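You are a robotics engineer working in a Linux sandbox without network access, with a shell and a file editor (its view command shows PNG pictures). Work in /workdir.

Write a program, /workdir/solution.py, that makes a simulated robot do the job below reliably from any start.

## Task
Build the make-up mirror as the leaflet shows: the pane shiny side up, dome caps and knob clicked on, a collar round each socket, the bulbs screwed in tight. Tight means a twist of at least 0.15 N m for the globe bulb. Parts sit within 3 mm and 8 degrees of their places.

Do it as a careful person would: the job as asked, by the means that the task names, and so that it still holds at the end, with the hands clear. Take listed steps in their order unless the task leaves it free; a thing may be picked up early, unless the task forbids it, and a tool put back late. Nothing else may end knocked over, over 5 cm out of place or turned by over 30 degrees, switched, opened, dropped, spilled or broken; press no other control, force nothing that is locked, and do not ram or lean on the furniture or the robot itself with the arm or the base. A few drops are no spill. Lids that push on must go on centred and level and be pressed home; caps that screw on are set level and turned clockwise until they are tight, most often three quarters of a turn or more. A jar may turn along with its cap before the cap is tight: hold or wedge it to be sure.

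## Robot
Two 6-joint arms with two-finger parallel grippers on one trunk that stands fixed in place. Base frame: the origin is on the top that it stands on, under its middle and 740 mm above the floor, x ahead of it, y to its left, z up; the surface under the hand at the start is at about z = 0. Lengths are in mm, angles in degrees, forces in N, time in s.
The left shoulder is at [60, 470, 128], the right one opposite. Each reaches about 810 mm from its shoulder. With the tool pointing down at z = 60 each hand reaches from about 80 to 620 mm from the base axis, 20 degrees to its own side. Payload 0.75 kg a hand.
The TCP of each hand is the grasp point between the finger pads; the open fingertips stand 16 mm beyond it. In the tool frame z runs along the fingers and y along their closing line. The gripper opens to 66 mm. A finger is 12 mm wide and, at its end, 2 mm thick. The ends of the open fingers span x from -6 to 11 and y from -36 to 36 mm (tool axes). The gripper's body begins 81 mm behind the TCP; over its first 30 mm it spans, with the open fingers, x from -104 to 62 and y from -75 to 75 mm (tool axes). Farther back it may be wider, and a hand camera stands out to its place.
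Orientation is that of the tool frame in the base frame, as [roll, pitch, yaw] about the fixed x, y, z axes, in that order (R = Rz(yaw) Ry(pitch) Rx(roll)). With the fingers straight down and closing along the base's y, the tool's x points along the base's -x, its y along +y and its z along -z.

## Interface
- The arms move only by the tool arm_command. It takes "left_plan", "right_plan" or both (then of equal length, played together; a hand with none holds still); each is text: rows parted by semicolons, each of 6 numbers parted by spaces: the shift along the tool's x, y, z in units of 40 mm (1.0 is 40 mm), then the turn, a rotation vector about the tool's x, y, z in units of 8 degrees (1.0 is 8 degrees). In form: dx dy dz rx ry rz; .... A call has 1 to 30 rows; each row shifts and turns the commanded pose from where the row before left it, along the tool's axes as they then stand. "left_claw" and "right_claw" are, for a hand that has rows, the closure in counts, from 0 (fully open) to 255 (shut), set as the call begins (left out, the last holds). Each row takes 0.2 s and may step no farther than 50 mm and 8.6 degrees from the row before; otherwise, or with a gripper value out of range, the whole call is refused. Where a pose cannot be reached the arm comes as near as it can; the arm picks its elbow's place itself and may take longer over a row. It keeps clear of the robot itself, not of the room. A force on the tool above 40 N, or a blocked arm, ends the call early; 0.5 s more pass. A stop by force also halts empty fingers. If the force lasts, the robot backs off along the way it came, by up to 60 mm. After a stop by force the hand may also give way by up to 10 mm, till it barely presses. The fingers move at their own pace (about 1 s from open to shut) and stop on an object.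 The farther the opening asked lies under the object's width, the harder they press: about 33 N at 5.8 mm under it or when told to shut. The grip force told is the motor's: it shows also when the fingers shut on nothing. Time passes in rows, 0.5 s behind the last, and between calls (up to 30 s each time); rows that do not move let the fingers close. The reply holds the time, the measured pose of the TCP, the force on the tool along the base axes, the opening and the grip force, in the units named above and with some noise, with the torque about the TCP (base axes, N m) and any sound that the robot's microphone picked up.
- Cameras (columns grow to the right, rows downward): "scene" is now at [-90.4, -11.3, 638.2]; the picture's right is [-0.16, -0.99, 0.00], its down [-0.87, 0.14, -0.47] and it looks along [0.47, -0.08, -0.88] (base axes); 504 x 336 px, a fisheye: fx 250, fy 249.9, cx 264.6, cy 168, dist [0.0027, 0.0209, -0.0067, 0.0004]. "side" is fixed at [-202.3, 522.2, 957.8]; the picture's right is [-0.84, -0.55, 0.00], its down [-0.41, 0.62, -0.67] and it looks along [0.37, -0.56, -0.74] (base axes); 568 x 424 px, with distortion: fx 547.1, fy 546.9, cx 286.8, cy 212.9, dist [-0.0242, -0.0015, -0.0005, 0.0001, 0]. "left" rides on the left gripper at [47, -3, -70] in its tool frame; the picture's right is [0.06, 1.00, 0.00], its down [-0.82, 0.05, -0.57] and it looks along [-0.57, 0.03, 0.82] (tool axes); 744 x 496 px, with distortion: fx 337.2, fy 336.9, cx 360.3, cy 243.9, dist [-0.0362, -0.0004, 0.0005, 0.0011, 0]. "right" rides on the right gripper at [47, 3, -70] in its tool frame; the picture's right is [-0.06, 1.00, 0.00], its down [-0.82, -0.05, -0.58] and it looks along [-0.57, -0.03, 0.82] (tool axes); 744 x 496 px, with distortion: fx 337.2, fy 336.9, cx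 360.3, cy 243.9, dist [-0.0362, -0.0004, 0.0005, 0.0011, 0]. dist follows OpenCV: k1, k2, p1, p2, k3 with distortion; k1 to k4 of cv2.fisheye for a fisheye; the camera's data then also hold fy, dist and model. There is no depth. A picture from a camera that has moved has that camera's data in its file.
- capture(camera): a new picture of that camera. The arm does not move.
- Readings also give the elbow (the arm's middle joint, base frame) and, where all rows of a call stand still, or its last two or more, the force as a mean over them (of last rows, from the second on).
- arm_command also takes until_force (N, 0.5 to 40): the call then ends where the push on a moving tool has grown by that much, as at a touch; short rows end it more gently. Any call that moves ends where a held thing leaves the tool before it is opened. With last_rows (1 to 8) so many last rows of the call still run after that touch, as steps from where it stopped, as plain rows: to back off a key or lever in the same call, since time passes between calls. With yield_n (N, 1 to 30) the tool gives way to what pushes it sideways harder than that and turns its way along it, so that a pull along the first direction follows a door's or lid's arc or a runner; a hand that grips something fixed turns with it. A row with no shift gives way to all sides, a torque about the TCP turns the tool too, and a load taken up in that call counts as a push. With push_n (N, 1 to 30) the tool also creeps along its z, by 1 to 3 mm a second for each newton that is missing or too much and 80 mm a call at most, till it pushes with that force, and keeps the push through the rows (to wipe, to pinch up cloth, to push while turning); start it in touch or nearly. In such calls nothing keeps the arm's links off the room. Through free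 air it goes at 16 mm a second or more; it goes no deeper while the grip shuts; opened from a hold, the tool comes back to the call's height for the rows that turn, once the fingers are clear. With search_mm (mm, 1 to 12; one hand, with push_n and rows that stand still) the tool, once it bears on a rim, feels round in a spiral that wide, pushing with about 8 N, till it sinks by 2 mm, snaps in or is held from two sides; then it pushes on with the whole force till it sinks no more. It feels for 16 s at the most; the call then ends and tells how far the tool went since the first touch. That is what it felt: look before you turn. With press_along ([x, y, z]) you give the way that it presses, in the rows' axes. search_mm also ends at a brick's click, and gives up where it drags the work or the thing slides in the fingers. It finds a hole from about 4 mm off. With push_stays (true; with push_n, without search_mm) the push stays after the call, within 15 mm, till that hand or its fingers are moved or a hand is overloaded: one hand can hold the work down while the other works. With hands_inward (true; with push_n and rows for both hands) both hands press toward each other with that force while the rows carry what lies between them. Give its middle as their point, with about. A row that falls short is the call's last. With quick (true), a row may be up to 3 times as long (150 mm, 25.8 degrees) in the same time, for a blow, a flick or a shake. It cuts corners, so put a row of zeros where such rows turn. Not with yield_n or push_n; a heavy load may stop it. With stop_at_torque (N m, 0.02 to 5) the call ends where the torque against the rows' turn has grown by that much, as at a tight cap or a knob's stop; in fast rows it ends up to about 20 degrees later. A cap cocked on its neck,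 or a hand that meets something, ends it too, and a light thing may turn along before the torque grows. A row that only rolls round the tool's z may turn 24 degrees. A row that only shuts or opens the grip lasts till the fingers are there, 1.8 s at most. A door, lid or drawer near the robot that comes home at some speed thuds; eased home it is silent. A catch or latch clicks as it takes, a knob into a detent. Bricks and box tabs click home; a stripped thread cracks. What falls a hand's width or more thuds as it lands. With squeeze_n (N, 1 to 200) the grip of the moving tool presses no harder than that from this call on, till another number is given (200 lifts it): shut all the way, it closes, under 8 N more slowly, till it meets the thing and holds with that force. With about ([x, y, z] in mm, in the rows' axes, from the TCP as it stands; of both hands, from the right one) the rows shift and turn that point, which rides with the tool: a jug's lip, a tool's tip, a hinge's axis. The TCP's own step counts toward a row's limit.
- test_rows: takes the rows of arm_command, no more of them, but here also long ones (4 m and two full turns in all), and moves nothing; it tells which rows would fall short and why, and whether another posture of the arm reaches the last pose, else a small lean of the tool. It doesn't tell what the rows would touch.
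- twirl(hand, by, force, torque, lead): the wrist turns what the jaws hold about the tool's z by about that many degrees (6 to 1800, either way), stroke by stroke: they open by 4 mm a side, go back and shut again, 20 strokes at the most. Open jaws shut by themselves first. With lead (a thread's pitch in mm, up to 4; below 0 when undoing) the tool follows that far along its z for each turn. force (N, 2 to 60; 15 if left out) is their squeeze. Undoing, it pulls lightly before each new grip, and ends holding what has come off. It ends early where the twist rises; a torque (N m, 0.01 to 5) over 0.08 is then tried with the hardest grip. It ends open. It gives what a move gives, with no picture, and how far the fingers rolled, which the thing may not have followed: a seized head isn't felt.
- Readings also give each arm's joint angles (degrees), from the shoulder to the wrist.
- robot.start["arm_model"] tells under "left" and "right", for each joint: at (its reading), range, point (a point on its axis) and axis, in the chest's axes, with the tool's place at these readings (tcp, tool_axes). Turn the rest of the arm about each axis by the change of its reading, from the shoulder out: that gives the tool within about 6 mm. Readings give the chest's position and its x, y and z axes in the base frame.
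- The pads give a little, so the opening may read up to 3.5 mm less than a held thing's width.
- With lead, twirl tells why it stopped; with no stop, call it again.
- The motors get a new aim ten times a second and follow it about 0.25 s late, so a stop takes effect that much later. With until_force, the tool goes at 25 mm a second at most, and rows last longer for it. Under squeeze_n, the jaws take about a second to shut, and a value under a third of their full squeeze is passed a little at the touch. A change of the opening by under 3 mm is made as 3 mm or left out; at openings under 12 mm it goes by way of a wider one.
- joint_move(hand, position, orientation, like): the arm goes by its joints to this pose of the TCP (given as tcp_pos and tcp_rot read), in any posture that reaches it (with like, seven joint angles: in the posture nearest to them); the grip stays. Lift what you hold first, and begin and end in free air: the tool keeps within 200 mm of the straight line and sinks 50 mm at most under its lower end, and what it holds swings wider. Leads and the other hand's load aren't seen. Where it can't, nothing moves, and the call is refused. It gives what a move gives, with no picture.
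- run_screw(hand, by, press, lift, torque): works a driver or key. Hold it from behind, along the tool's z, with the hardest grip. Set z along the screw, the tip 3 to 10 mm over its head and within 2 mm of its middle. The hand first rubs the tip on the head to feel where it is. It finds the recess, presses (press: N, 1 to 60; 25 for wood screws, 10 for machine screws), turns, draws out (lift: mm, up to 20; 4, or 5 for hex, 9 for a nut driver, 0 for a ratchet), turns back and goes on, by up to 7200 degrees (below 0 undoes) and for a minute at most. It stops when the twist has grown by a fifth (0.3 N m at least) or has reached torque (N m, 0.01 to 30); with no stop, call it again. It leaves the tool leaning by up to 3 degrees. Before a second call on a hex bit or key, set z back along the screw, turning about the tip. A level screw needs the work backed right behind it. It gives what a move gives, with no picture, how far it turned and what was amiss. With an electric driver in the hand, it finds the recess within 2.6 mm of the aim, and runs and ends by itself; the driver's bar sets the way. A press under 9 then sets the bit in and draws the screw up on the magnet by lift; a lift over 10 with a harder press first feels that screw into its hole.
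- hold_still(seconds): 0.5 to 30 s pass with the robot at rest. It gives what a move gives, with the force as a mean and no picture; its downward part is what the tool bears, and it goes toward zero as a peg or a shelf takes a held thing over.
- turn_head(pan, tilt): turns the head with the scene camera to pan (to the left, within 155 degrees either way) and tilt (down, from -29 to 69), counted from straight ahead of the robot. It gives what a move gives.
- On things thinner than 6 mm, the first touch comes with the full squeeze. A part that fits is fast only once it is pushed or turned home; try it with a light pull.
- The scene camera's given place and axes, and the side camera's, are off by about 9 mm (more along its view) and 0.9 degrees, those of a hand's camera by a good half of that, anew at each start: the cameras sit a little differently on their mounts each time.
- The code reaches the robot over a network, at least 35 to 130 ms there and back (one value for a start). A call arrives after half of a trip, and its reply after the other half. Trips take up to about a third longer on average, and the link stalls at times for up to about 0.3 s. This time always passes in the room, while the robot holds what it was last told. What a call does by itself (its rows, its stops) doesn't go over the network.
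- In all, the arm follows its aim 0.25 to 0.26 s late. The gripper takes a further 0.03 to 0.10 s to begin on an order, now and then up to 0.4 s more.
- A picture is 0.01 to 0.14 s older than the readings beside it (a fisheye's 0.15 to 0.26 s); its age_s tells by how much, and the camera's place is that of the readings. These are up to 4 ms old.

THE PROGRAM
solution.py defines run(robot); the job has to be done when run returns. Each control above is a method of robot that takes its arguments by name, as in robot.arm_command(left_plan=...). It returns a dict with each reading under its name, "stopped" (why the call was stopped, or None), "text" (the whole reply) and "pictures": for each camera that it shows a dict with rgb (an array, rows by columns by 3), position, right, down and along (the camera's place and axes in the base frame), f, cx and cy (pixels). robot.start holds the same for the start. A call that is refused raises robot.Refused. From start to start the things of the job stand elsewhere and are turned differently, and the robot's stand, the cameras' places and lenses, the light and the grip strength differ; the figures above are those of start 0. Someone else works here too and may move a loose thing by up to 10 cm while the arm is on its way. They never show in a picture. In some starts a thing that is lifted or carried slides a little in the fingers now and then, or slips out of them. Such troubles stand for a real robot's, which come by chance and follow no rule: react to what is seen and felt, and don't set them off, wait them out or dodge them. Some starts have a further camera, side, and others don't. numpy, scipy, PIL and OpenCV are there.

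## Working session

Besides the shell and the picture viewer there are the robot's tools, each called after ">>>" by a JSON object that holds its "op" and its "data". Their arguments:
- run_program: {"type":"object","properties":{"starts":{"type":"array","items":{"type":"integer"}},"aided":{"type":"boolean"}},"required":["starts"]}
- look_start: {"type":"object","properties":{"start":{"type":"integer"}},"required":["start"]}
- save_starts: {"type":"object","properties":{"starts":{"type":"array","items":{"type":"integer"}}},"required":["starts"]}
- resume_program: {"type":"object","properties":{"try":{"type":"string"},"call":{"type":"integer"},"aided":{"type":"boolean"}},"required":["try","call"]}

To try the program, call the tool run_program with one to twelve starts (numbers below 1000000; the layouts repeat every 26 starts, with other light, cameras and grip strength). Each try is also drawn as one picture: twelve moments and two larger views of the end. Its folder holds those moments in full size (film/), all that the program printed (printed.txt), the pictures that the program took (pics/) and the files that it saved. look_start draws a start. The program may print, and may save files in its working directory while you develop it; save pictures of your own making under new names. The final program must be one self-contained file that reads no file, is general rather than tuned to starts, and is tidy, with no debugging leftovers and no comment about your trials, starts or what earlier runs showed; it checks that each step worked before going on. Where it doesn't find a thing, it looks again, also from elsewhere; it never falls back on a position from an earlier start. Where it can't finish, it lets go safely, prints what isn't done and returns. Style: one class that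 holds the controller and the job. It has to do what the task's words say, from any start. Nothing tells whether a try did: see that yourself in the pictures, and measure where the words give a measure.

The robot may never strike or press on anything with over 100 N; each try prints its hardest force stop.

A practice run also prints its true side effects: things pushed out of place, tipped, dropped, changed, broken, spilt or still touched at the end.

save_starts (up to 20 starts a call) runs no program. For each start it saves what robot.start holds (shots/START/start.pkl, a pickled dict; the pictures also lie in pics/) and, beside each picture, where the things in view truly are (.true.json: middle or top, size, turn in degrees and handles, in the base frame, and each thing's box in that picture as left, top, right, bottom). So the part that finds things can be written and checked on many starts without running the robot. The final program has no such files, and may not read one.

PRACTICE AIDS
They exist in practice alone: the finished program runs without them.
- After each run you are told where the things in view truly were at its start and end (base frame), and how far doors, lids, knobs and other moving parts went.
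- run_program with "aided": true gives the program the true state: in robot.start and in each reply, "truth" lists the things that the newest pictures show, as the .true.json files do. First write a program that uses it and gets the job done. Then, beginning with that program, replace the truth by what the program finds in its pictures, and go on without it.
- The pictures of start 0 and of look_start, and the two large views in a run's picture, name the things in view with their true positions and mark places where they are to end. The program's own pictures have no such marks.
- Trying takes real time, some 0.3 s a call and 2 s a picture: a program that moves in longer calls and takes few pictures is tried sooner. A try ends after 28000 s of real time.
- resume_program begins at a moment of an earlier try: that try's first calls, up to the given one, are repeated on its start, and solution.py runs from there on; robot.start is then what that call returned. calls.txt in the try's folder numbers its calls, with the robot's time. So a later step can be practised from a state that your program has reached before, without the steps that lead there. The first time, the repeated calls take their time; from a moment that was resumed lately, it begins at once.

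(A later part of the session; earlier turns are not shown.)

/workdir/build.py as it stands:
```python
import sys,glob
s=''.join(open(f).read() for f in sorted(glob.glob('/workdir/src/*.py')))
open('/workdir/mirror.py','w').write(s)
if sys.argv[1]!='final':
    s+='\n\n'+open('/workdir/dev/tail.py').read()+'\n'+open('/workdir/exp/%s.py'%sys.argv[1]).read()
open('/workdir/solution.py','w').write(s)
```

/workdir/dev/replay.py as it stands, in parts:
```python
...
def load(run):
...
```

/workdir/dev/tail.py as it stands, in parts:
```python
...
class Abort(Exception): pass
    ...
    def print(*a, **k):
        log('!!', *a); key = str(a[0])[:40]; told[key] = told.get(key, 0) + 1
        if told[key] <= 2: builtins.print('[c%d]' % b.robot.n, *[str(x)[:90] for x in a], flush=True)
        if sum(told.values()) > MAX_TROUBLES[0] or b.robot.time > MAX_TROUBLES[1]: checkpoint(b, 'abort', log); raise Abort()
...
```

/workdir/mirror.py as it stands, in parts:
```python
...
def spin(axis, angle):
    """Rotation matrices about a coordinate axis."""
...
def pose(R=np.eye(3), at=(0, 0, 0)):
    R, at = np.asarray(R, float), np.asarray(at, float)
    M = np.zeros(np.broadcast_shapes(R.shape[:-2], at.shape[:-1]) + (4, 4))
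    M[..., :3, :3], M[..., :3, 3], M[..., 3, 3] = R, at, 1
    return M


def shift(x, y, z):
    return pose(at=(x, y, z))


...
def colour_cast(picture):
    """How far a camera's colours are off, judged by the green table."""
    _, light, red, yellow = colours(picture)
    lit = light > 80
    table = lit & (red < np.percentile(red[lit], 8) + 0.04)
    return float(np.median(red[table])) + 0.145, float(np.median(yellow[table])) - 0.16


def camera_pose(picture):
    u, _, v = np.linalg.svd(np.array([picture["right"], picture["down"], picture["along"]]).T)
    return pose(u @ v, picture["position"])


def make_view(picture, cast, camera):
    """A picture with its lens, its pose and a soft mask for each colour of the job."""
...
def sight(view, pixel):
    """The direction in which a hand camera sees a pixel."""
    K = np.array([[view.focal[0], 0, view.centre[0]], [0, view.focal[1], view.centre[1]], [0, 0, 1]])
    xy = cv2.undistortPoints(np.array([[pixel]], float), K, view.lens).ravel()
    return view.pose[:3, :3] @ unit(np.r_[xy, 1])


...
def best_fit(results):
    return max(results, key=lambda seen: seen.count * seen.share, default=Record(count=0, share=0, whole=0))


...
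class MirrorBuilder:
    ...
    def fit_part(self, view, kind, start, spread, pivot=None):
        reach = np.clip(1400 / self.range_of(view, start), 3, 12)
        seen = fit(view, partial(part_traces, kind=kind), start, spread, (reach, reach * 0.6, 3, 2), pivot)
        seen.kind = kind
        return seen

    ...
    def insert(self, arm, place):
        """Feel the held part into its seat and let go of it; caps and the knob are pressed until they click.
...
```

```bash
cd /workdir; cat src/b_vision.py; cat dev/h.py; cat dev/tail.py
```

```text
# ---- Pictures ----

def ramp(value, start, end):
    return np.clip((value - start) / (end - start), 0, 1)


def colours(picture):
    """The smoothed picture, its brightness, and how red and how yellow it is."""
    image = cv2.GaussianBlur(picture["rgb"].astype(np.float32), (0, 0), 0.7) + 6
    r, g, b = cv2.split(image)
    return image, (r + g + b) / 3, np.log(r / g), np.log(g / b)


def colour_cast(picture):
    """How far a camera's colours are off, judged by the green table."""
    _, light, red, yellow = colours(picture)
    lit = light > 80
    table = lit & (red < np.percentile(red[lit], 8) + 0.04)
    return float(np.median(red[table])) + 0.145, float(np.median(yellow[table])) - 0.16


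def camera_pose(picture):
    u, _, v = np.linalg.svd(np.array([picture["right"], picture["down"], picture["along"]]).T)
    return pose(u @ v, picture["position"])


def make_view(picture, cast, camera):
    """A picture with its lens, its pose and a soft mask for each colour of the job."""
    image, light, red, yellow = colours(picture)
    red, yellow = red - cast[0], yellow - cast[1]
    lit = ramp(light, 50, 70)
    green, pink = ramp(red, -0.04, -0.12), ramp(red, 0.09, 0.15) * ramp(yellow, 0.24, 0.16) * lit
    known = (green * lit * (yellow < 0.26) + pink)[::4, ::4] > 0.8
    light = light / (np.median((light / (1 + 0.55 * pink))[::4, ::4][known]) if known.sum() > 200 else 140)
    plain = (1 - green - pink) * ramp(red, 0.24, 0.14) * ramp(yellow, 0.6, 0.4)
    masks = dict(green=green, pink=pink, plain=plain, gold=ramp(yellow, 0.4, 0.8) * ramp(red, -0.1, 0.05),
                 wood=ramp(yellow, 0.2, 0.3) * ramp(yellow, 0.8, 0.6) * ramp(red, 0.08, 0.18),
                 white=plain * ramp(light, 0.65, 1.05), bright=np.minimum(light, 2),
                 dark=np.maximum(ramp(light, 0.55, 0.3), ramp(light, 0.85, 0.55) * plain),
                 grey=np.maximum(ramp(light, 0.55, 0.3), ramp(light, 1.1, 0.9) * plain))
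    return Record(image=image, masks=masks, pose=camera, hidden=np.zeros(light.shape, np.uint8),
                  focal=np.array([picture["f"], picture["fy"]]), centre=np.array([picture["cx"], picture["cy"]]),
                  lens=np.array(picture["dist"], float), fisheye=picture["model"] == "fisheye")


def pixels(view, points):
    """Where points in the camera's axes are seen."""
    k = view.lens
    if view.fisheye:
        radius = norm(points[..., :2], axis=-1) + 1e-9
        angle = np.arctan2(radius, points[..., 2])
        bent = angle * np.polyval([k[3], k[2], k[1], k[0], 1], angle ** 2)
        return points[..., :2] * (bent / radius)[..., None] * view.focal + view.centre
    xy = points[..., :2] / np.maximum(points[..., 2:], 1)
    x, y = xy[..., 0], xy[..., 1]
    r2 = np.minimum(x * x + y * y, 4)
    gain = 1 + r2 * (k[0] + r2 * (k[1] + r2 * k[4])) + np.clip(2 * k[2] * y + 2 * k[3] * x, -0.1, 0.1)
    return (xy * gain[..., None] + r2[..., None] * (k[3], k[2])) * view.focal + view.centre


def project(view, points, M=np.eye(4)):
    return pixels(view, carry(inv(view.pose) @ M, points))


def sight(view, pixel):
    """The direction in which a hand camera sees a pixel."""
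    K = np.array([[view.focal[0], 0, view.centre[0]], [0, view.focal[1], view.centre[1]], [0, 0, 1]])
    xy = cv2.undistortPoints(np.array([[pixel]], float), K, view.lens).ravel()
    return view.pose[:3, :3] @ unit(np.r_[xy, 1])


def sample(image, at, outside=None):
    at = np.clip(at, -9999, 9999).astype(np.float32)
    border = dict(borderMode=cv2.BORDER_REPLICATE) if outside is None else dict(borderValue=outside)
    return cv2.remap(image, at[..., 0], at[..., 1], cv2.INTER_LINEAR, **border)


def paint(view, mask, points, margin=0):
    """Fill the outline of a convex body into a mask."""
    seen = carry(inv(view.pose), points)
    seen = seen[seen[:, 2] > 5]
    if len(seen) > 2:
        hull = cv2.convexHull(np.clip(pixels(view, seen), -9999, 9999).round().astype(np.int32))
        cv2.fillConvexPoly(mask, hull, 1)
        if margin:
            cv2.polylines(mask, [hull], True, 1, 2 * margin)


def in_view(view, at):
    return sample(view.hidden, at[None], 1)[0] == 0


def search_from_above(view, image, height, half, yaws, rim=16):
    """The pose of the level rectangle that stands out best in a signed image, and its score (2 at best)."""
    x, y = np.meshgrid(np.arange(-100, 800, 4.), np.arange(-800, 800, 4.), indexing="ij")
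    grid = np.stack([x, y, np.full_like(x, height)], -1)
    seen = carry(inv(view.pose), grid)
    above = sample(image * (view.hidden == 0), pixels(view, seen), 0) * (seen[..., 2] > 20)
    reach = np.arange(-(int(norm(half) + rim) // 4 + 2), int(norm(half) + rim) // 4 + 3) * 4.
    offsets = np.stack(np.meshgrid(reach, reach, indexing="ij"), -1)
    best = (-np.inf, None)
    for yaw in yaws:
        beyond = (abs(offsets @ spin(2, yaw)[:2, :2]) - half).max(-1)
        inside, band, around = beyond < 0, (beyond < 0) & (beyond > -rim), (beyond > 0) & (beyond < rim)
        template = (inside / inside.sum() + band / band.sum()) / 2 - around / around.sum()
        score = cv2.filter2D(above, -1, template.astype(np.float32), borderType=cv2.BORDER_CONSTANT)
        spot = np.unravel_index(score.argmax(), score.shape)
        if score[spot] > best[0]:
            best = (score[spot], pose(spin(2, yaw), grid[spot] * (1, 1, 0)))
    return best[1], best[0]


def search_frame(view, start, spread):
    """The pose near `start` at which the frame's pink board and gold border cover the picture best.

    spread: how far it may be off along and about the camera's axes.
    """
    rim = np.array([(s, t)[::order] for s in (-1, 1) for t in np.linspace(-1, 1, 9) for order in (1, -1)])
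    inside, border, outside = (np.c_[rim * (BOARD_HALF + out), np.full(len(rim), BORDER_TOP)] for out in (-9, 5, 24))
    dice, mean, spread = np.random.default_rng(0), np.zeros(6), np.array(spread, float)
    for blur in 9, 6, 4, 3, 2, 2:
        pink, gold = (cv2.GaussianBlur((2 * view.masks[colour] - 1) * (view.hidden == 0), (0, 0), blur)
                      for colour in ("pink", "gold"))
        steps = mean + spread * dice.standard_normal((600, 6))
        poses = view.pose @ np.array([twist(step) for step in steps]) @ inv(view.pose) @ start
        score = sum(sample(image, project(view, points, poses), 0).sum(1)
                    for image, points in ((pink, inside), (gold, border), (-pink, outside)))
        best = steps[np.argsort(-score)[:30]]
        mean, spread = best.mean(0), 1.2 * best.std(0)
    return poses[score.argmax()]


# ---- Outlines. A trace is (points of a body, points a little along the edge, points off the body, colour). ----

def line_trace(start, end, outward, colour, count=30):
    start, end = np.asarray(start, float), np.asarray(end, float)
    points = start + (np.arange(count)[:, None] + 0.5) / count * (end - start)
    return points, points + 0.1 * unit(end - start), points + 0.1 * np.asarray(outward), colour


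def ring_trace(radius, centre, outward, colour, count=24):
    points = ring(radius, centre, count)
    spoke = 0.1 * unit(points - centre)
    return points, points + np.cross((0, 0, 1), spoke), points + outward * spoke, colour


def some(trace, chosen):
    return trace[0][chosen], trace[1][chosen], trace[2][chosen], trace[3]


def hull_traces(view, M, pieces, shades):
    """The silhouette of a body that is made of convex pieces."""
    seen = [project(view, piece, M) for piece in pieces]
    hulls = [cv2.convexHull(at.astype(np.float32), returnPoints=False)[:, 0] for at in seen]
    traces = []
    for i, (piece, colour) in enumerate(zip(pieces, shades)):
        loop = np.r_[hulls[i], hulls[i][0]]
        length = np.r_[0, np.cumsum(norm(np.diff(seen[i][loop], axis=0), axis=1))] + 1e-9
        stops = np.linspace(0, length[-1], int(np.clip(length[-1] / 2.5, 16, 64)), endpoint=False)
        points, ahead, behind = (np.stack([np.interp((stops + d) % length[-1], length, c) for c in piece[loop].T], 1)
                                 for d in (0, 0.7, -0.7))
        at, free = project(view, points, M), np.ones(len(points), bool)
        for j in set(range(len(pieces))) - {i}:
            corners = seen[j][hulls[j]]
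            normal = unit(np.roll(corners, -1, 0) - corners) @ [[0, -1], [1, 0]]
            free &= (at @ normal.T - (corners * normal).sum(1)).max(1) > 0.3
        away = points + 0.1 * unit(points - piece.mean(0))
        traces.append(some((points, points + ahead - behind, away, colour), free))
    return traces


def part_pieces(view, M, kind):
    pieces = [np.vstack([ring(radius, (0, 0, z)) for radius, z in piece]) for piece in kind.outline]
    if kind is BULB:
        eye = carry(inv(M), view.pose[:3, 3])
        share = min(kind.radius / norm(eye), 0.9)
        facing = spin(2, bearing(eye)) @ spin(1, np.degrees(np.arccos(unit(eye)[2])))
        pieces.insert(0, kind.radius * ring(np.sqrt(1 - share ** 2), (0, 0, share), 48) @ facing.T)
    return pieces


def part_traces(view, M, kind):
    pieces = part_pieces(view, M, kind)
    traces = hull_traces(view, M, pieces, ["white"] * 3 + [None] if kind is BULB else [kind.colour])
    if kind is COLLAR and len(traces[0][0]) > 40:
        eye = carry(inv(M), view.pose[:3, 3])
        near, far = (kind.height, 0) if eye[2] > 0 else (0, kind.height)
        mouth = ring_trace(COLLAR_BORE, np.array([0, 0, near]), -1, None, 32)
        end = ring_trace(COLLAR_BORE, np.array([0, 0, far]), -1, "gold", 32)
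        through = norm((end[0] + (eye - end[0]) * (near - far) / (eye[2] - far))[:, :2], axis=1) < COLLAR_BORE - 1
        traces += [mouth, some(end, through)]
    return traces


def body_traces(view, M, kind=BULB):
    """The silhouette of a bulb's globe or of another part's body."""
    return hull_traces(view, M, part_pieces(view, M, kind)[:1], [kind.colour])


def rack_traces(view, M):
    holes = [ring_trace(7.5, np.r_[hole, RACK_TOP], -1, None, 8) for hole in RACK_HOLES]
    return hull_traces(view, M, [box(RACK_HALF, 0, RACK_TOP)], ["wood"]) + holes


def rest_traces(view, M):
    """The pane's rest, whose pose is that of its top."""
    return hull_traces(view, M, [box(half, 0, top) + (x, 0, -REST_TOP) for x, half, top in REST_PIECES], ["wood"] * 3)


def leaflet_face(across, heights):
    return np.array([(z * LEAFLET_LEAN, y * LEAFLET_HALF_WIDTH, z) for y in across for z in heights])


def leaflet_traces(view, M):
    """The foot of the leaflet and the lower part of its sides."""
    sides = [line_trace(*leaflet_face([side], [10, 130]), (0, side, 0), "plain", 15) for side in (-1, 1)]
    return sides + [line_trace(*leaflet_face([-1, 1], [0]), (-1, 0, 0), "plain", 40)]


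def frame_traces(view, M, bare=True):
    """The frame's gold border and sockets, and the standoffs while no pane hides them."""
    eye, traces = carry(inv(M), view.pose[:3, 3]), []
    for axis, side, (outward, extra) in itertools.product((0, 1), (-1, 1), ((-1, 0), (1, BORDER_WIDTH))):
        across, along = side * np.eye(3)[axis], np.eye(3)[1 - axis] * BOARD_HALF[1 - axis]
        middle = across * (BOARD_HALF[axis] + extra) + (0, 0, BORDER_TOP)
        if (eye - middle) @ across * outward < 0:
            traces.append(line_trace(middle - along, middle + along, across * outward, "gold", 40))
    for socket in SOCKETS:
        top = np.r_[socket, SOCKET_TOP]
        rim = ring_trace(11, top, 1, "white")
        far = ((rim[0] - top) * (eye - rim[0])).sum(1) < 0
        traces += [ring_trace(7.3, top, -1, "bright"), some(rim, far)]
    for stud in STUDS if bare else []:
        standoff = np.vstack([ring(8, np.r_[stud, z]) for z in (BOARD_TOP, STANDOFF_TOP)])
        traces += hull_traces(view, M, [standoff], ["gold"])
    return traces


def pane_traces(view, M):
    """The outline of the pane and of its holes."""
    eye = carry(inv(M), view.pose[:3, 3])
    traces = [ring_trace(4.5, np.r_[hole, PANE_THICKNESS], -1, None, 12) for hole in HOLES]
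    for axis, side in itertools.product((0, 1), (-1, 1)):
        across, along = side * np.eye(3)[axis], np.eye(3)[1 - axis] * PANE_HALF[1 - axis]
        middle = across * PANE_HALF[axis] + (0, 0, PANE_THICKNESS * (eye @ across < PANE_HALF[axis]))
        traces.append(line_trace(middle - along, middle + along, across, "plain"))
    return traces


def find_edges(view, at, normal, colour, reach):
    """Along each normal, the nearest clear edge, by preference one where the colour ends; also whether there is one."""
    steps = np.arange(-reach - 2, reach + 2.01, 0.5)
    line = at[:, None] + normal[:, None] * steps[:, None]
    seen = sample(view.image, line)
    change = norm(seen[:, 5:-3] - seen[:, 3:-5], axis=2)
    steps, score = steps[4:-4], change * (sample(view.hidden, line[:, 4:-4], 1) == 0)
    if colour:
        mask = sample(view.masks[colour], line)
        score = score * np.clip(0.25 + mask[:, :-8] - mask[:, 8:], 0, 1)
    score = score * np.exp(-0.6 * (steps / reach) ** 2)
    row, best = np.arange(len(at)), np.clip(score.argmax(1), 2, len(steps) - 3)
    best = best + np.argmax([change[row, best + d] for d in (-1, 0, 1)], 0) - 1
    before, peak, after = (change[row, best + d] for d in (-1, 0, 1))
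    offset = steps[best] + np.clip((before - after) / np.minimum(before - 2 * peak + after, -1e-6), -2, 2) / 4
    return at + normal * offset[:, None], (score.max(1) > 1.5) & (peak >= before) & (peak >= after)


def fit(view, traces_of, start, spread, reaches, pivot=None):
    """Move a body from `start` until its outline lies on the picture's edges.

    spread: how far it may be off along and about the axes of `pivot` (the base's, at the body, if not given).
    Gives the pose, how many outline points agree and are visible, and the share that agree of those and of all.
    """
    pivot = pose(at=start[:3, 3]) if pivot is None else pivot
    spread, back, x = np.asarray(spread, float), inv(pivot) @ start, np.zeros(6)
    for reach in reaches:
        M, matches, total, visible = pivot @ twist(x * spread) @ back, [], 0, 0
        for points, ahead, away, colour in traces_of(view, M):
            if not len(points):
                continue
            at = project(view, points, M)
            free = in_view(view, at) & (carry(inv(view.pose) @ M, points)[:, 2] > 30)
            total, visible = total + len(at), visible + free.sum()
            if free.any():
                normal = unit(project(view, ahead, M) - at) @ [[0, -1], [1, 0]]
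                normal *= np.sign((normal * (project(view, away, M) - at)).sum(1))[:, None]
                found, clear = find_edges(view, at[free], normal[free], colour, reach)
                matches.append((points[free][clear], found[clear], normal[free][clear]))
        if sum(len(match[0]) for match in matches) < 6:
            return Record(pose=start, count=0, visible=visible, share=0, whole=0)
        points, found, normal = (np.concatenate(column) for column in zip(*matches))

        def misfit(y):
            return ((project(view, points, pivot @ twist(y * spread) @ back) - found) * normal).sum(1)

        x = solve(misfit, x, 3, reach / 4)
        count = (abs(misfit(x)) < np.maximum(0.9, 110 / norm(carry(inv(view.pose) @ M, points), axis=1))).sum()
    M = pivot @ twist(x * spread) @ back
    return Record(pose=M, count=count, visible=visible, share=count / visible, whole=count / total)


def best_fit(results):
    return max(results, key=lambda seen: seen.count * seen.share, default=Record(count=0, share=0, whole=0))


def overlap(view, M, kind, image):
    """The sum of a signed image over a part's silhouette."""
    hulls = [cv2.convexHull(np.clip(project(view, piece, M), -999, 1999).round().astype(np.int32))
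             for piece in part_pieces(view, M, kind)]
    corners = np.vstack(hulls)[:, 0]
    low = np.clip(corners.min(0), 0, np.array(image.shape[::-1]) - 1)
    patch = image[low[1]:max(corners[:, 1].max(), low[1]) + 1, low[0]:max(corners[:, 0].max(), low[0]) + 1]
    mask = np.zeros(patch.shape, np.uint8)
    for hull in hulls:
        cv2.fillConvexPoly(mask, (hull - low).astype(np.int32), 1)
    return float((patch * mask).sum())


def tip_corners(edge, inward):
    """The two corners at the end of a finger's outline; none if it does not end as a finger does."""
    first, second = edge[(edge @ (inward, -1)).argmax()], edge[(edge @ (inward, 0.08)).argmax()]
    a, b, tip = norm(edge - first, axis=1), norm(edge - second, axis=1), norm(first - second)
    sides = (a > 7) & (a < 40) & (b > tip), (a > 3) & (b > 3) & (a + b < tip + 2), (b > 4) & (b < 40) & (a > tip)
    if tip > 45 or min(side.sum() for side in sides) < 5:
        return []
    lines = [cv2.fitLine(edge[side].astype(np.float32), cv2.DIST_HUBER, 0, 0.01, 0.01).ravel() for side in sides]
    outer, end, inner = ((dy, -dx, dx * y - dy * x) for dx, dy, x, y in lines)
    return [point[:2] / point[2] for point in (np.cross(outer, end), np.cross(end, inner))]


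def finger_corners(brightest):
    """The pixels of FINGER_CORNERS, from the brightest that each pixel was in several pictures."""
    large = cv2.resize(brightest, None, fx=3, fy=3, interpolation=cv2.INTER_LINEAR)
    gap = np.median(large[450:900, 960:1260])
    for level in 46 + (gap - 46) * np.array([0.5, 0.4, 0.3]):
        outlines = cv2.findContours((large < level).astype(np.uint8), cv2.RETR_EXTERNAL, cv2.CHAIN_APPROX_NONE)[0]
        fingers = sorted(sorted(outlines, key=cv2.contourArea)[-2:], key=lambda outline: outline[:, 0, 0].mean())
        corners = [corner for outline, inward in zip(fingers, (1, -1))
                   for corner in tip_corners((outline[:, 0] - 1) / 3, inward)]
        if len(corners) == 4:
            return np.array(corners)
    return None


def finger_pieces(width):
    """Convex pieces that cover both fingers, in the tool's axes."""
    cuts = [[(x, y + width / 2, z) for x in (low, high) for y in (inner, outer)]
            for z, low, high, inner, outer in FINGER_CUTS]
    return [np.array(a + b) * (1, side, 1) for a, b in zip(cuts, cuts[1:]) for side in (-1, 1)]


"""harness: b,views = play(run, until=call)  -- replays a run with its own (or the current) code"""
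import sys,types,io,contextlib,re; sys.path.insert(0,'/workdir/dev')
from replay import *
from numpy.linalg import inv,norm
def play(run,stop=None,current=False,quiet=True,hook=None):
    src=open(f'/workdir/runs/{run}/solution.py').read()
    if current: src=open('/workdir/mirror.py').read()+'\n'+(src[src.index('import pickle, time as _time'):] if 'import pickle, time as _time' in src else '')
    m=types.ModuleType('m'); exec(compile(src,'sol','exec'),vars(m)); R=Replay(run,stop); m.Rec=lambda r:r; m.checkpoint=lambda *a:None; import os; os.chdir('/workdir/tmp')
    box=m.Record(views=[],b=None,m=m,R=R)
    look=m.MirrorBuilder.look
    def look2(s,arm,*a,**k):
        v=look(s,arm,*a,**k); box.b=s; v.n=R.n; v.file=R.file; v.arm=arm; v.grip=arm.held and arm.held.grip.copy(); v.frame=s.frame; box.views=box.views[-3:]+[v]; return v
    m.MirrorBuilder.look=look2
    if hook: hook(m,box)
    with contextlib.redirect_stdout(io.StringIO() if quiet else sys.stdout),contextlib.redirect_stderr(io.StringIO() if quiet else sys.stderr):
        try: m.run(R)
        except End as e: box.end=str(e)
    return box
def show(m,v,items,zoom=2,reach=2,around=None,size=300):
    im=cv2.resize(np.clip(v.image[...,::-1]-6,0,255).astype(np.uint8),None,fx=zoom,fy=zoom,interpolation=cv2.INTER_CUBIC)
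    for tr,M in items:
      for points,ahead,away,colour in tr(v,M):
        if not len(points): continue
        at=m.project(v,points,M); normal=m.unit(m.project(v,ahead,M)-at)@[[0,-1],[1,0]]; normal*=np.sign((normal*(m.project(v,away,M)-at)).sum(1))[:,None]
        f,c=m.find_edges(v,at,normal,colour,reach); d=((f-at)*normal).sum(1); free=m.in_view(v,at)
        for a,dd,cc,fr in zip(at,d,c,free):
            if fr: cv2.circle(im,tuple(int(x*zoom+(zoom-1)/2+.5) for x in a),2 if zoom>1 else 1,(255,0,0) if not cc else (0,255,0) if abs(dd)<.9 else (0,0,255),-1)
    if around is not None:
        c=(m.project(v,np.asarray(around,float))*zoom).astype(int); im=im[max(c[1]-size,0):c[1]+size,max(c[0]-size,0):c[0]+size]
    return im
import pickle, time as _time, traceback, os
np.set_printoptions(precision=2, suppress=True, linewidth=200)
cv2.setNumThreads(1)
class Rec:
    def __init__(s, robot):
        s.r = robot; s.start = robot.start; s.Refused = robot.Refused; s.n = 0; s.time = robot.start['time']; s.pics = 0
        s.f = open('log.pkl', 'wb'); s.dump(('start', {}, robot.start))
    def dump(s, e):
        n, k, r = e; r = dict(r)
        if r.get('pictures'): r['pictures'] = {c: dict(p, rgb=cv2.imencode('.png', p['rgb'], [cv2.IMWRITE_PNG_COMPRESSION, 1])[1] if n == 'start' else None) for c, p in r['pictures'].items()}
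        pickle.dump((n, k, r), s.f); s.f.flush()
    def __getattr__(s, n):
        f = getattr(s.r, n)
        def g(**k):
            try: r = f(**k)
            except s.Refused as e:
                s.dump((n, k, dict(refused=str(e)))); raise
            s.n += 1; s.time = r.get('time', s.time); s.pics += n == 'capture'; s.last = r; s.dump((n, k, r)); return r
        return g
def state(b):
    d = {k: v for k, v in vars(b).items() if k != 'robot'}
    return d
def checkpoint(b, name, log=None):
    class P(pickle.Pickler):
        def persistent_id(s, o):
            for i, k in enumerate(KINDS):
                if o is k: return i
    P(open(name + '.ck', 'wb')).dump(state(b)); log('checkpoint', name) if log else say(b, 'checkpoint', name)
def restore(b, path):
    class U(pickle.Unpickler):
        def persistent_load(s, i): return KINDS[i]
    vars(b).update(U(open(path, 'rb')).load())
def say(b, *a):
    print('[%d c%d p%d]' % (b.robot.time, b.robot.n, b.robot.pics), *a, flush=True)
def parts(b):
    return ' '.join('%s(%.0f,%.0f,%.0f%s)' % (p.kind.name[:4], *p.pose[:3, 3], '|%.0f' % lean_of(p.pose) if lean_of(p.pose) > 1 else '') for p in sorted(b.loose, key=lambda p: p.kind.name))
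def brief(b, arm, r):
    import re
    t = [l for l in r['text'].split('\n') if not re.match(r'(left|right)[_ ](tcp|force|ft|grip|grasp|joint|elbow|mean)|chest|head|time', l)]
    return 'F %s w %.1f %s' % (np.array(r.get(arm.name + '_mean force', r[arm.name + '_force'])), arm.width, ' '.join(t)[:260])
def where(b, arm, seat):
    return carry(b.tool(arm), arm.held.grip[:3, 3]) - b.on_frame(arm.held.kind.seats[seat])
def resumed(robot, path):
    b = object.__new__(MirrorBuilder); restore(b, '/workdir/runs/' + path + '.ck'); b.robot = Rec(robot)
    b.left, b.right = b.arms
    b.read(robot.start if 'left_tcp_pos' in robot.start else robot.hold_still(seconds=0.5)); return b
class Abort(Exception): pass
MAX_TROUBLES = [14, 2600]
def traced(b):
    """Write a trace of the steps into trace.txt; print only troubles."""
    global print
    import builtins
    T = open('trace.txt', 'w'); B = MirrorBuilder
    def log(*a): builtins.print('[%d c%d]' % (b.robot.time, b.robot.n), *a, file=T, flush=True)
    told = {}
    def print(*a, **k):
        log('!!', *a); key = str(a[0])[:40]; told[key] = told.get(key, 0) + 1
        if told[key] <= 2: builtins.print('[c%d]' % b.robot.n, *[str(x)[:90] for x in a], flush=True)
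        if sum(told.values()) > MAX_TROUBLES[0] or b.robot.time > MAX_TROUBLES[1]: checkpoint(b, 'abort', log); raise Abort()
    def wrap(name, text):
        f = getattr(B, name)
        def g(s, *a, **k):
            r = f(s, *a, **k)
            try: log(name, text(r, *a, **k))
            except Exception as e: log(name, 'log error', repr(e))
            return r
        setattr(B, name, g)
    def rel(arm):
        p = b.load_pose(arm)[:3, 3]
        if arm.held.kind is None: return p
        d = [p - b.on_frame(x) for x in arm.held.kind.seats]; return min(d, key=norm)
    tl = lambda T_: 180 - lean_of(T_)
    wrap('plan', lambda r, kind: 'none' if r is None else '%s %s at %s lean %.0f tilt %.0f cost %.1f %s' % (kind.name, r.grasp.arm.name, r.grasp.part.pose[:3, 3].round(), lean_of(r.grasp.part.pose), tl(r.grasp.tool), r.cost, 'relay %s' % r.lay.place.pose[:3, 3] if r.lay else ''))
    wrap('drag_out', lambda r, kind: parts(b)); wrap('glance', lambda r, arm, p, d, *a, **k: '%s %s' % (d, parts(b) if d < 300 else ''))
    wrap('pick', lambda r, g: '%s w %.1f' % (r, g.arm.width))
    wrap('measure_grip', lambda r, arm, v: '%s %s' % (arm.held.grip[:3, 3], arm.held.grip[:3, 2]))
    wrap('measure_frame', lambda r, *a: '%s %.2f' % (r[:3, 3], bearing(r[:3, 0])))
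    wrap('track', lambda r, v, kind, *a: 'n %d share %.2f z %.1f lean %.1f' % (r.count, r.share, r.pose[2, 3], lean_of(r.pose)))
    wrap('settle', lambda r, arm, goal, point, *a: carry(b.tool(arm), point) - carry(goal, point))
    wrap('press', lambda r, arm, f, n, **k: '%s %s %s %s' % (f, k or '', rel(arm) if arm.held else b.tool(arm)[:3, 3], brief(b, arm, r)))
    wrap('click', lambda r, arm, p: '%s %s' % (b.snapped, rel(arm) if arm.held else b.tool(arm)[:3, 3]))
    wrap('measure_globe', lambda r, arm, part: '%s h %.1f' % (r - b.on_frame(SOCKETS[part.seat]), part.height))
    wrap('roll', lambda r, arm, *a, **k: '%.0f %s tz %.2f' % (arm.q[5], r['stopped'] and r['stopped'][:50], r[arm.name + '_ft_torque'][2]))
    wrap('tighten', lambda r, arm: '%s %.1f %s' % (r, arm.q[5], b.robot.last[arm.name + '_ft_torque']))
    wrap('screwing_stance', lambda r, part: '%s seat %d cost %.1f %d..%d' % (r.arm.name, part.seat, r.cost, r.least, r.most))
    wrap('inspect', lambda r, arm, v, part: '%s %d done %s' % (part.kind.name, part.seat, part.done))
    wrap('insert', lambda r, arm, place: 'DONE seat %d' % place.seat); wrap('screw_in', lambda r, part: 'DONE')
    wrap('find_frame_again', lambda r, arm: '%s %.1f' % (b.frame[:3, 3], bearing(b.frame[:3, 0])))
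    wrap('find_pane', lambda r: '%s %.1f' % (b.pane[:3, 3], bearing(b.pane[:3, 0])))
    wrap('pane_plan', lambda h: 'side %.0f t %.0f slew %d flip %d turn %d tilt %d c %.1f' % (bearing(h.edge[:3, 0]), inv(h.edge)[1, 3], h.slew, h.flip, h.turn, h.tilt, h.cost))
    wrap('take_pane', lambda r, h: 'w %.1f' % h.arm.width)
    wrap('measure_pane', lambda r, arm, v: 'grip change %s far holes %s F %s' % (untwist(inv(arm.held.hold.grip) @ arm.held.grip), np.array([h_ - s_ for h_ in carry(r, np.c_[HOLES, np.zeros(4)]) for s_ in [min((b.on_frame(x) for x in STUDS), key=lambda s_: norm(s_ - h_))] if h_[2] < r[2, 3]]).ravel(), b.robot.last.get(arm.name + '_force')))
    wrap('inspect_pane', lambda r: 'DONE')
    wrap('search', lambda r, *a: parts(b)); wrap('prepare', lambda r: parts(b))
    wrap('calibrate', lambda r, arm: '%s %s %s' % (arm.name, untwist(inv(arm.shoulder) @ arm.base), arm.offset))
    f = B.persist; count = [0]
    def persist(s, *a, **k):
        checkpoint(b, 'step%d' % count[0], log); count[0] += 1
        return f(s, *a, **k)
    B.persist = persist
    return log
```

```bash
cd /workdir; cat src/a_geometry.py | sed -n 1,130p; grep -n "def squared" -A22 src/a_geometry.py; grep -n "def span" -A10 src/a_geometry.py; cat exp/full.py
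```

```text
"""Builds the make-up mirror: pane, dome caps, knob, socket collars and bulbs, in the leaflet's order.

The arms' readings are some degrees off, so each arm first calibrates itself on pictures of the mirror frame.
Things are then located by fitting their outlines to the hand cameras' pictures, before each grasp and again
in the hand. Poses are 4 x 4 matrices in the base frame; lengths are in mm and angles in degrees.
"""
import itertools
from functools import partial
from types import SimpleNamespace as Record

import cv2
import numpy as np
from numpy.linalg import inv, norm

# ---- The things of the job. Round parts have their origin on their axis, with z up when they are fitted. ----

BOARD_TOP, BORDER_TOP, STANDOFF_TOP, SOCKET_TOP, PIN_TOP, SHAFT_TOP, RACK_TOP, REST_TOP = 32, 35, 48, 50, 62, 47, 24, 30
FRAME_HALF, BOARD_HALF, BORDER_WIDTH = np.array([175, 130]), np.array([163, 118]), 10.6
PANE_HALF, PANE_THICKNESS, RACK_HALF = np.array([85, 90]), 5, np.array([65, 105])
LEAFLET_HALF_WIDTH, LEAFLET_LEAN, LEAFLET_TOP = 210, np.tan(np.radians(30)), 290
HOLES = np.array([(x, y) for x in (-66, 66) for y in (-71, 71)])
PANE_SEAT = np.array([0, 18])
STUDS, SHAFT = HOLES + PANE_SEAT, np.array([0, -98])
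SOCKETS = np.array([(x, y) for x in (-130, 130) for y in (80, 0, -80)])
RACK_HOLES = np.array([(x, y) for x in (-37, 37) for y in (-74, 0, 74)])
REST_PIECES = [(-40, (6, 55), REST_TOP), (40, (6, 55), REST_TOP), (0, (34, 30), 5)]  # middle along x, half sizes, top
COLLAR_BORE = 11.9
LYING_LEAN, THREAD_PITCH, THREAD_LENGTH = 74, 2.8, 8.4
TIGHT = 0.3  # N m as read: the 0.15 that is asked, the wrist's friction and a margin
BULB_LENGTH = 57.5  # from the middle of the globe to the end of the base

# Heights of the origin: entry, where the part meets its seat; engaged, where it cannot fall off; seated, at the end.
# outline: convex pieces as (radius, height) rings.
CAP = Record(name="dome cap", colour="gold", radius=9, height=16, seats=STUDS, entry=PIN_TOP, engaged=58, seated=53,
             outline=[[(9, 0), (9, 10.8), (7.4, 13), (4, 16)]])
KNOB = Record(name="knob", colour="dark", radius=12, height=18, seats=[SHAFT], entry=SHAFT_TOP, engaged=43, seated=35,
              outline=[[(12, 0), (12, 17), (11, 18)]])
COLLAR = Record(name="collar", colour="gold", radius=18, height=16, seats=SOCKETS, entry=SOCKET_TOP, engaged=43.5,
                seated=BOARD_TOP, outline=[[(18, 0), (18, 16)]])
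BULB = Record(name="bulb", colour="white", radius=22.5, height=22.5, seats=SOCKETS, entry=SOCKET_TOP + BULB_LENGTH,
              engaged=103.5, seated=91,
              outline=[[(18.1, -13.8), (13.7, -27.9)], [(13.7, -27.9), (12.8, -38.4), (11.1, -42.1)],
                       [(6.5, -42.1), (6.5, -BULB_LENGTH)]])
KINDS = (CAP, KNOB, COLLAR, BULB)

# ---- The robot. Joints: waist, shoulder, elbow, forearm roll, wrist pitch, wrist roll. ----

UPPER_ARM, FOREARM, HAND = np.array([59.55, 0, 300]), 300, 199.8
STRAIGHTEST_ELBOW = 27
JOINT_RANGE = np.array([(-76.5, -70, STRAIGHTEST_ELBOW - 6, -170, 11, -172), (62, 67, 159, 170, 124, 172)])  # left arm
JOINT_STIFFNESS = np.array([43, 265, 227, 10.4, 37, 10.4])  # N m for a radian
MIRRORED = np.array([-1, 1, 1, -1, 1, -1])
OPEN_WIDTH = 66
FULL_SQUEEZE = 200
RELAY_COST = 3  # what laying a part down on the way adds to the cost of a plan
DEAD_END = 40  # the cost of a place from which no arm can take a part
GLOBE_GRIP = np.array([0, 0, 4])  # the point of the tool that lies at a globe's middle while it is turned
BASE_IN_SIGHT = 12  # the least slant at which a held bulb's base shows beside its globe
HOOK_DEPTH = 4.5  # how far a fingertip dips into a collar to drag it
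BEARING_DOWN = (0, 0.4, 0, 0, 0, 0)  # a lead of the shoulder that keeps a resting hand from creeping upward
HOVER = 45  # how far short of a grasp the last look is taken
OFF_PANE = 80  # how far a hand draws back to be clear of the pane that the other one holds
CLICK_FORCES = (0, 5, 8, 11, 14, 17, 20)  # N on top of the light push that has seated a part
# Where a part is tried round the middle of its seat: ahead of the camera and to its side.
PECKS = np.array([(0, 0), (0, 0), (0.8, 0), (1.5, 0.2), (-0.5, 0.8), (-0.5, -0.8), (0.6, -1.2), (0.6, 1.2), (-1.4, 0)])
FINGER_CORNERS = np.array([(8.8, -33.1, 15.7), (-0.95, -32.7, 14.7), (8.8, 33.1, 15.7), (-0.95, 32.7, 14.7)])
# Cuts through a finger, from its tip: z, least and most x, inner and outer face beyond half the opening.
FINGER_CUTS = [(15.7, -1, 9, 0, 2), (-22, -12, 15, 2.2, 20), (-35, -16, 16, 3, 24), (-38, -17, 24.5, 3, 26),
               (-50, -20, 29, 3.5, 30), (-72, -24, 30, 3, 31)]
# Balls (x, y, z, radius) that cover a finger, with y beyond half the opening, and the rest of the gripper.
FINGER_BALLS = np.array([(1, 1, 13.5, 2.2), (7, 1, 13.5, 2.2), (0, 2, 6, 4), (7, 2, 6, 4), (3, 4, -4, 7.5),
                         (2, 6, -16, 11), (1, 11, -33, 17), (3, 14, -60, 25)])
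BODY_BALLS = np.array([(x, y, -95, 21) for x in (-17, 10) for y in (-60, -30, 0, 30, 60)]
                      + [(52, 0, -79, 17), (35, 0, -92, 14), (-45, 0, -130, 22), (-82, 0, -124, 34),
                         (-5, 0, -135, 38), (0, 0, -200, 40)])


# ---- Geometry ----

def spin(axis, angle):
    """Rotation matrices about a coordinate axis."""
    angle = np.radians(angle)
    i, j = (axis + 1) % 3, (axis + 2) % 3
    R = np.zeros(np.shape(angle) + (3, 3))
    R[..., axis, axis] = 1
    R[..., i, i] = R[..., j, j] = np.cos(angle)
    R[..., j, i], R[..., i, j] = np.sin(angle), -np.sin(angle)
    return R


def pose(R=np.eye(3), at=(0, 0, 0)):
    R, at = np.asarray(R, float), np.asarray(at, float)
    M = np.zeros(np.broadcast_shapes(R.shape[:-2], at.shape[:-1]) + (4, 4))
    M[..., :3, :3], M[..., :3, 3], M[..., 3, 3] = R, at, 1
    return M


def shift(x, y, z):
    return pose(at=(x, y, z))


def lifted(M, height):
    return shift(0, 0, height) @ M


def carry(M, points):
    """Points (or one point) of a body, given the body's pose or poses."""
    points = np.asarray(points, float)
    if points.ndim == 1:
        return M[..., :3, :3] @ points + M[..., :3, 3]
    return points @ np.swapaxes(M[..., :3, :3], -1, -2) + M[..., None, :3, 3]


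def twist(v):
    """The pose of a shift and a rotation vector."""
    return pose(cv2.Rodrigues(np.radians(np.asarray(v[3:], float)))[0], v[:3])


def untwist(M):
    w = np.stack([M[..., 2, 1] - M[..., 1, 2], M[..., 0, 2] - M[..., 2, 0], M[..., 1, 0] - M[..., 0, 1]], -1) / 2
    sine = norm(w, axis=-1) + 1e-12
    angle = np.degrees(np.arctan2(sine, (M[..., 0, 0] + M[..., 1, 1] + M[..., 2, 2] - 1) / 2))
    return np.concatenate([M[..., :3, 3], w * (angle / sine)[..., None]], -1)


def unit(v):
    return v / (norm(v, axis=-1, keepdims=True) + 1e-12)


def bearing(v):
181:def squared(kind, grip):
182-    """A part's pose in the tool once the fingers have centred it and laid their pads on its sides or its ends."""
183-    axis, middle = grip[:3, 2], centre(kind, grip) * (1, 0, 1)
184-    onto = axis if kind is BULB else unit(axis * ((0, 1, 0) if abs(axis[1]) > 0.7 else (1, 0, 1)))
185-    turned = pose(turn_onto(axis, onto) @ grip[:3, :3])
186-    return pose(at=middle - centre(kind, turned)) @ turned
187-
188-
189-def slant_of(grip):
190-    """How far a held bulb's base points from the way of the fingers toward the camera's side."""
191-    return np.degrees(np.arctan2(-grip[..., 0, 2], -grip[..., 2, 2]))
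192-
193-
194-def span(kind, grip):
195-    """How thick a held thing is between the fingers."""
196-    if kind is None:
197-        return PANE_THICKNESS
198-    return kind.height if kind is not BULB and abs(grip[1, 2]) > 0.7 else 2 * kind.radius
199-
200-
201-def pane_hold(edge, slew, flip, tilt=0, width=PANE_THICKNESS, depth=28):
202-    """The tool pose in which the lower finger, `depth` from its tip, lies at a point of the pane's lower edge.
203-
194:def span(kind, grip):
195-    """How thick a held thing is between the fingers."""
196-    if kind is None:
197-        return PANE_THICKNESS
198-    return kind.height if kind is not BULB and abs(grip[1, 2]) > 0.7 else 2 * kind.radius
199-
200-
201-def pane_hold(edge, slew, flip, tilt=0, width=PANE_THICKNESS, depth=28):
202-    """The tool pose in which the lower finger, `depth` from its tip, lies at a point of the pane's lower edge.
203-
204-    edge: a pose at that point with x into the pane; slew: the fingers' angle from x; flip: the camera's side.
def run(robot):
    b = MirrorBuilder(Rec(robot)); traced(b)
    try: b.build()
    except Abort: pass
    except Exception: traceback.print_exc()
```

```bash
cd /workdir/dev; cat > r1.py <<'E'
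import sys,json; sys.path.insert(0,'/workdir')
import numpy as np, cv2
import mirror as m
from h import show
from numpy.linalg import inv,norm
np.set_printoptions(precision=2,suppress=True)
def pic(name,run='043_start171'):
    p=json.load(open(f'/workdir/runs/{run}/pics/{name}.json')); p['rgb']=cv2.imread(f'/workdir/runs/{run}/pics/{name}.png')[...,::-1].copy(); return p
cast=m.colour_cast(pic('007_left'))
b=object.__new__(m.MirrorBuilder)
ims=[]
for name,px in (('129_left',None),('137_left',None),('139_left',(370,137)),('141_left',(373,134))):
    p=pic(name); v=m.make_view(p,cast,m.camera_pose(p))
    if px is None:
        ims.append(cv2.resize(p['rgb'][...,::-1],(450,300))); continue
    ray=m.sight(v,px)
    for dz in (-4,0,4):
        pt=v.pose[:3,3]+ray*(8+dz-v.pose[2,3])/ray[2]
        kind=m.CAP; centring=m.shift(0,0,-kind.height/2)
        up=b.fit_part(v,kind,m.pose(at=pt)@centring,(6,6,1,0,0,0))
        raised=pt+(0,0,kind.radius-kind.height/2)
        ways=[m.pose(m.spin(2,y)@m.spin(1,90),raised)@centring for y in range(0,360,20)]
        tr=[b.fit_part(v,kind,s,(6,6,1,0,0,10),m.pose(at=raised)) for s in ways]
        t=m.best_fit(tr)
        print(name,dz,pt,'upright',up.count,round(up.share,2),'tipped',t.count,round(t.share,2),'axis in cam',v.pose[:3,:3].T@t.pose[:3,2],[round(x.share,2) for x in tr])
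E
OMP_NUM_THREADS=1 python r1.py
```

```text
139_left -4 [360.18 208.83   4.  ] upright 34 0.54 tipped 34 0.53 axis in cam [-0.68 -0.6  -0.42] [np.float64(0.42), np.float64(0.38), np.float64(0.45), np.float64(0.48), np.float64(0.41), np.float64(0.53), np.float64(0.52), np.float64(0.38), np.float64(0.39), np.float64(0.47), np.float64(0.48), np.float64(0.48), np.float64(0.28), np.float64(0.39), np.float64(0.47), np.float64(0.31), np.float64(0.45), np.float64(0.31)]
139_left 0 [360.75 209.88   8.  ] upright 32 0.5 tipped 35 0.55 axis in cam [-0.06  0.83  0.56] [np.float64(0.53), np.float64(0.36), np.float64(0.44), np.float64(0.52), np.float64(0.45), np.float64(0.5), np.float64(0.53), np.float64(0.44), np.float64(0.5), np.float64(0.52), np.float64(0.53), np.float64(0.55), np.float64(0.47), np.float64(0.42), np.float64(0.42), np.float64(0.25), np.float64(0.34), np.float64(0.27)]
139_left 4 [361.32 210.93  12.  ] upright 26 0.41 tipped 50 0.78 axis in cam [-1.   -0.03 -0.03] [np.float64(0.47), np.float64(0.34), np.float64(0.53), np.float64(0.48), np.float64(0.47), np.float64(0.56), np.float64(0.59), np.float64(0.78), np.float64(0.78), np.float64(0.5), np.float64(0.5), np.float64(0.52), np.float64(0.58), np.float64(0.33), np.float64(0.31), np.float64(0.25), np.float64(0.47), np.float64(0.23)]
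141_left -4 [360.42 211.     4.  ] upright 34 0.55 tipped 41 0.64 axis in cam [ 0.42 -0.75 -0.51] [np.float64(0.44), np.float64(0.36), np.float64(0.41), np.float64(0.64), np.float64(0.42), np.float64(0.47), np.float64(0.48), np.float64(0.55), np.float64(0.56), np.float64(0.45), np.float64(0.45), np.float64(0.41), np.float64(0.48), np.float64(0.44), np.float64(0.36), np.float64(0.31), np.float64(0.19), np.float64(0.27)]
141_left 0 [360.33 212.22   8.  ] upright 33 0.52 tipped 45 0.7 axis in cam [ 0.46 -0.74 -0.5 ] [np.float64(0.45), np.float64(0.36), np.float64(0.59), np.float64(0.7), np.float64(0.45), np.float64(0.45), np.float64(0.61), np.float64(0.66), np.float64(0.66), np.float64(0.56), np.float64(0.47), np.float64(0.34), np.float64(0.47), np.float64(0.48), np.float64(0.39), np.float64(0.34), np.float64(0.39), np.float64(0.31)]
141_left 4 [360.23 213.43  12.  ] upright 32 0.5 tipped 45 0.7 axis in cam [-0.88 -0.37 -0.28] [np.float64(0.33), np.float64(0.39), np.float64(0.62), np.float64(0.66), np.float64(0.38), np.float64(0.48), np.float64(0.64), np.float64(0.7), np.float64(0.62), np.float64(0.47), np.float64(0.53), np.float64(0.42), np.float64(0.59), np.float64(0.39), np.float64(0.52), np.float64(0.33), np.float64(0.47), np.float64(0.47)]
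```

```bash
cd /workdir; python build.py full
```

```text
(no output)
```

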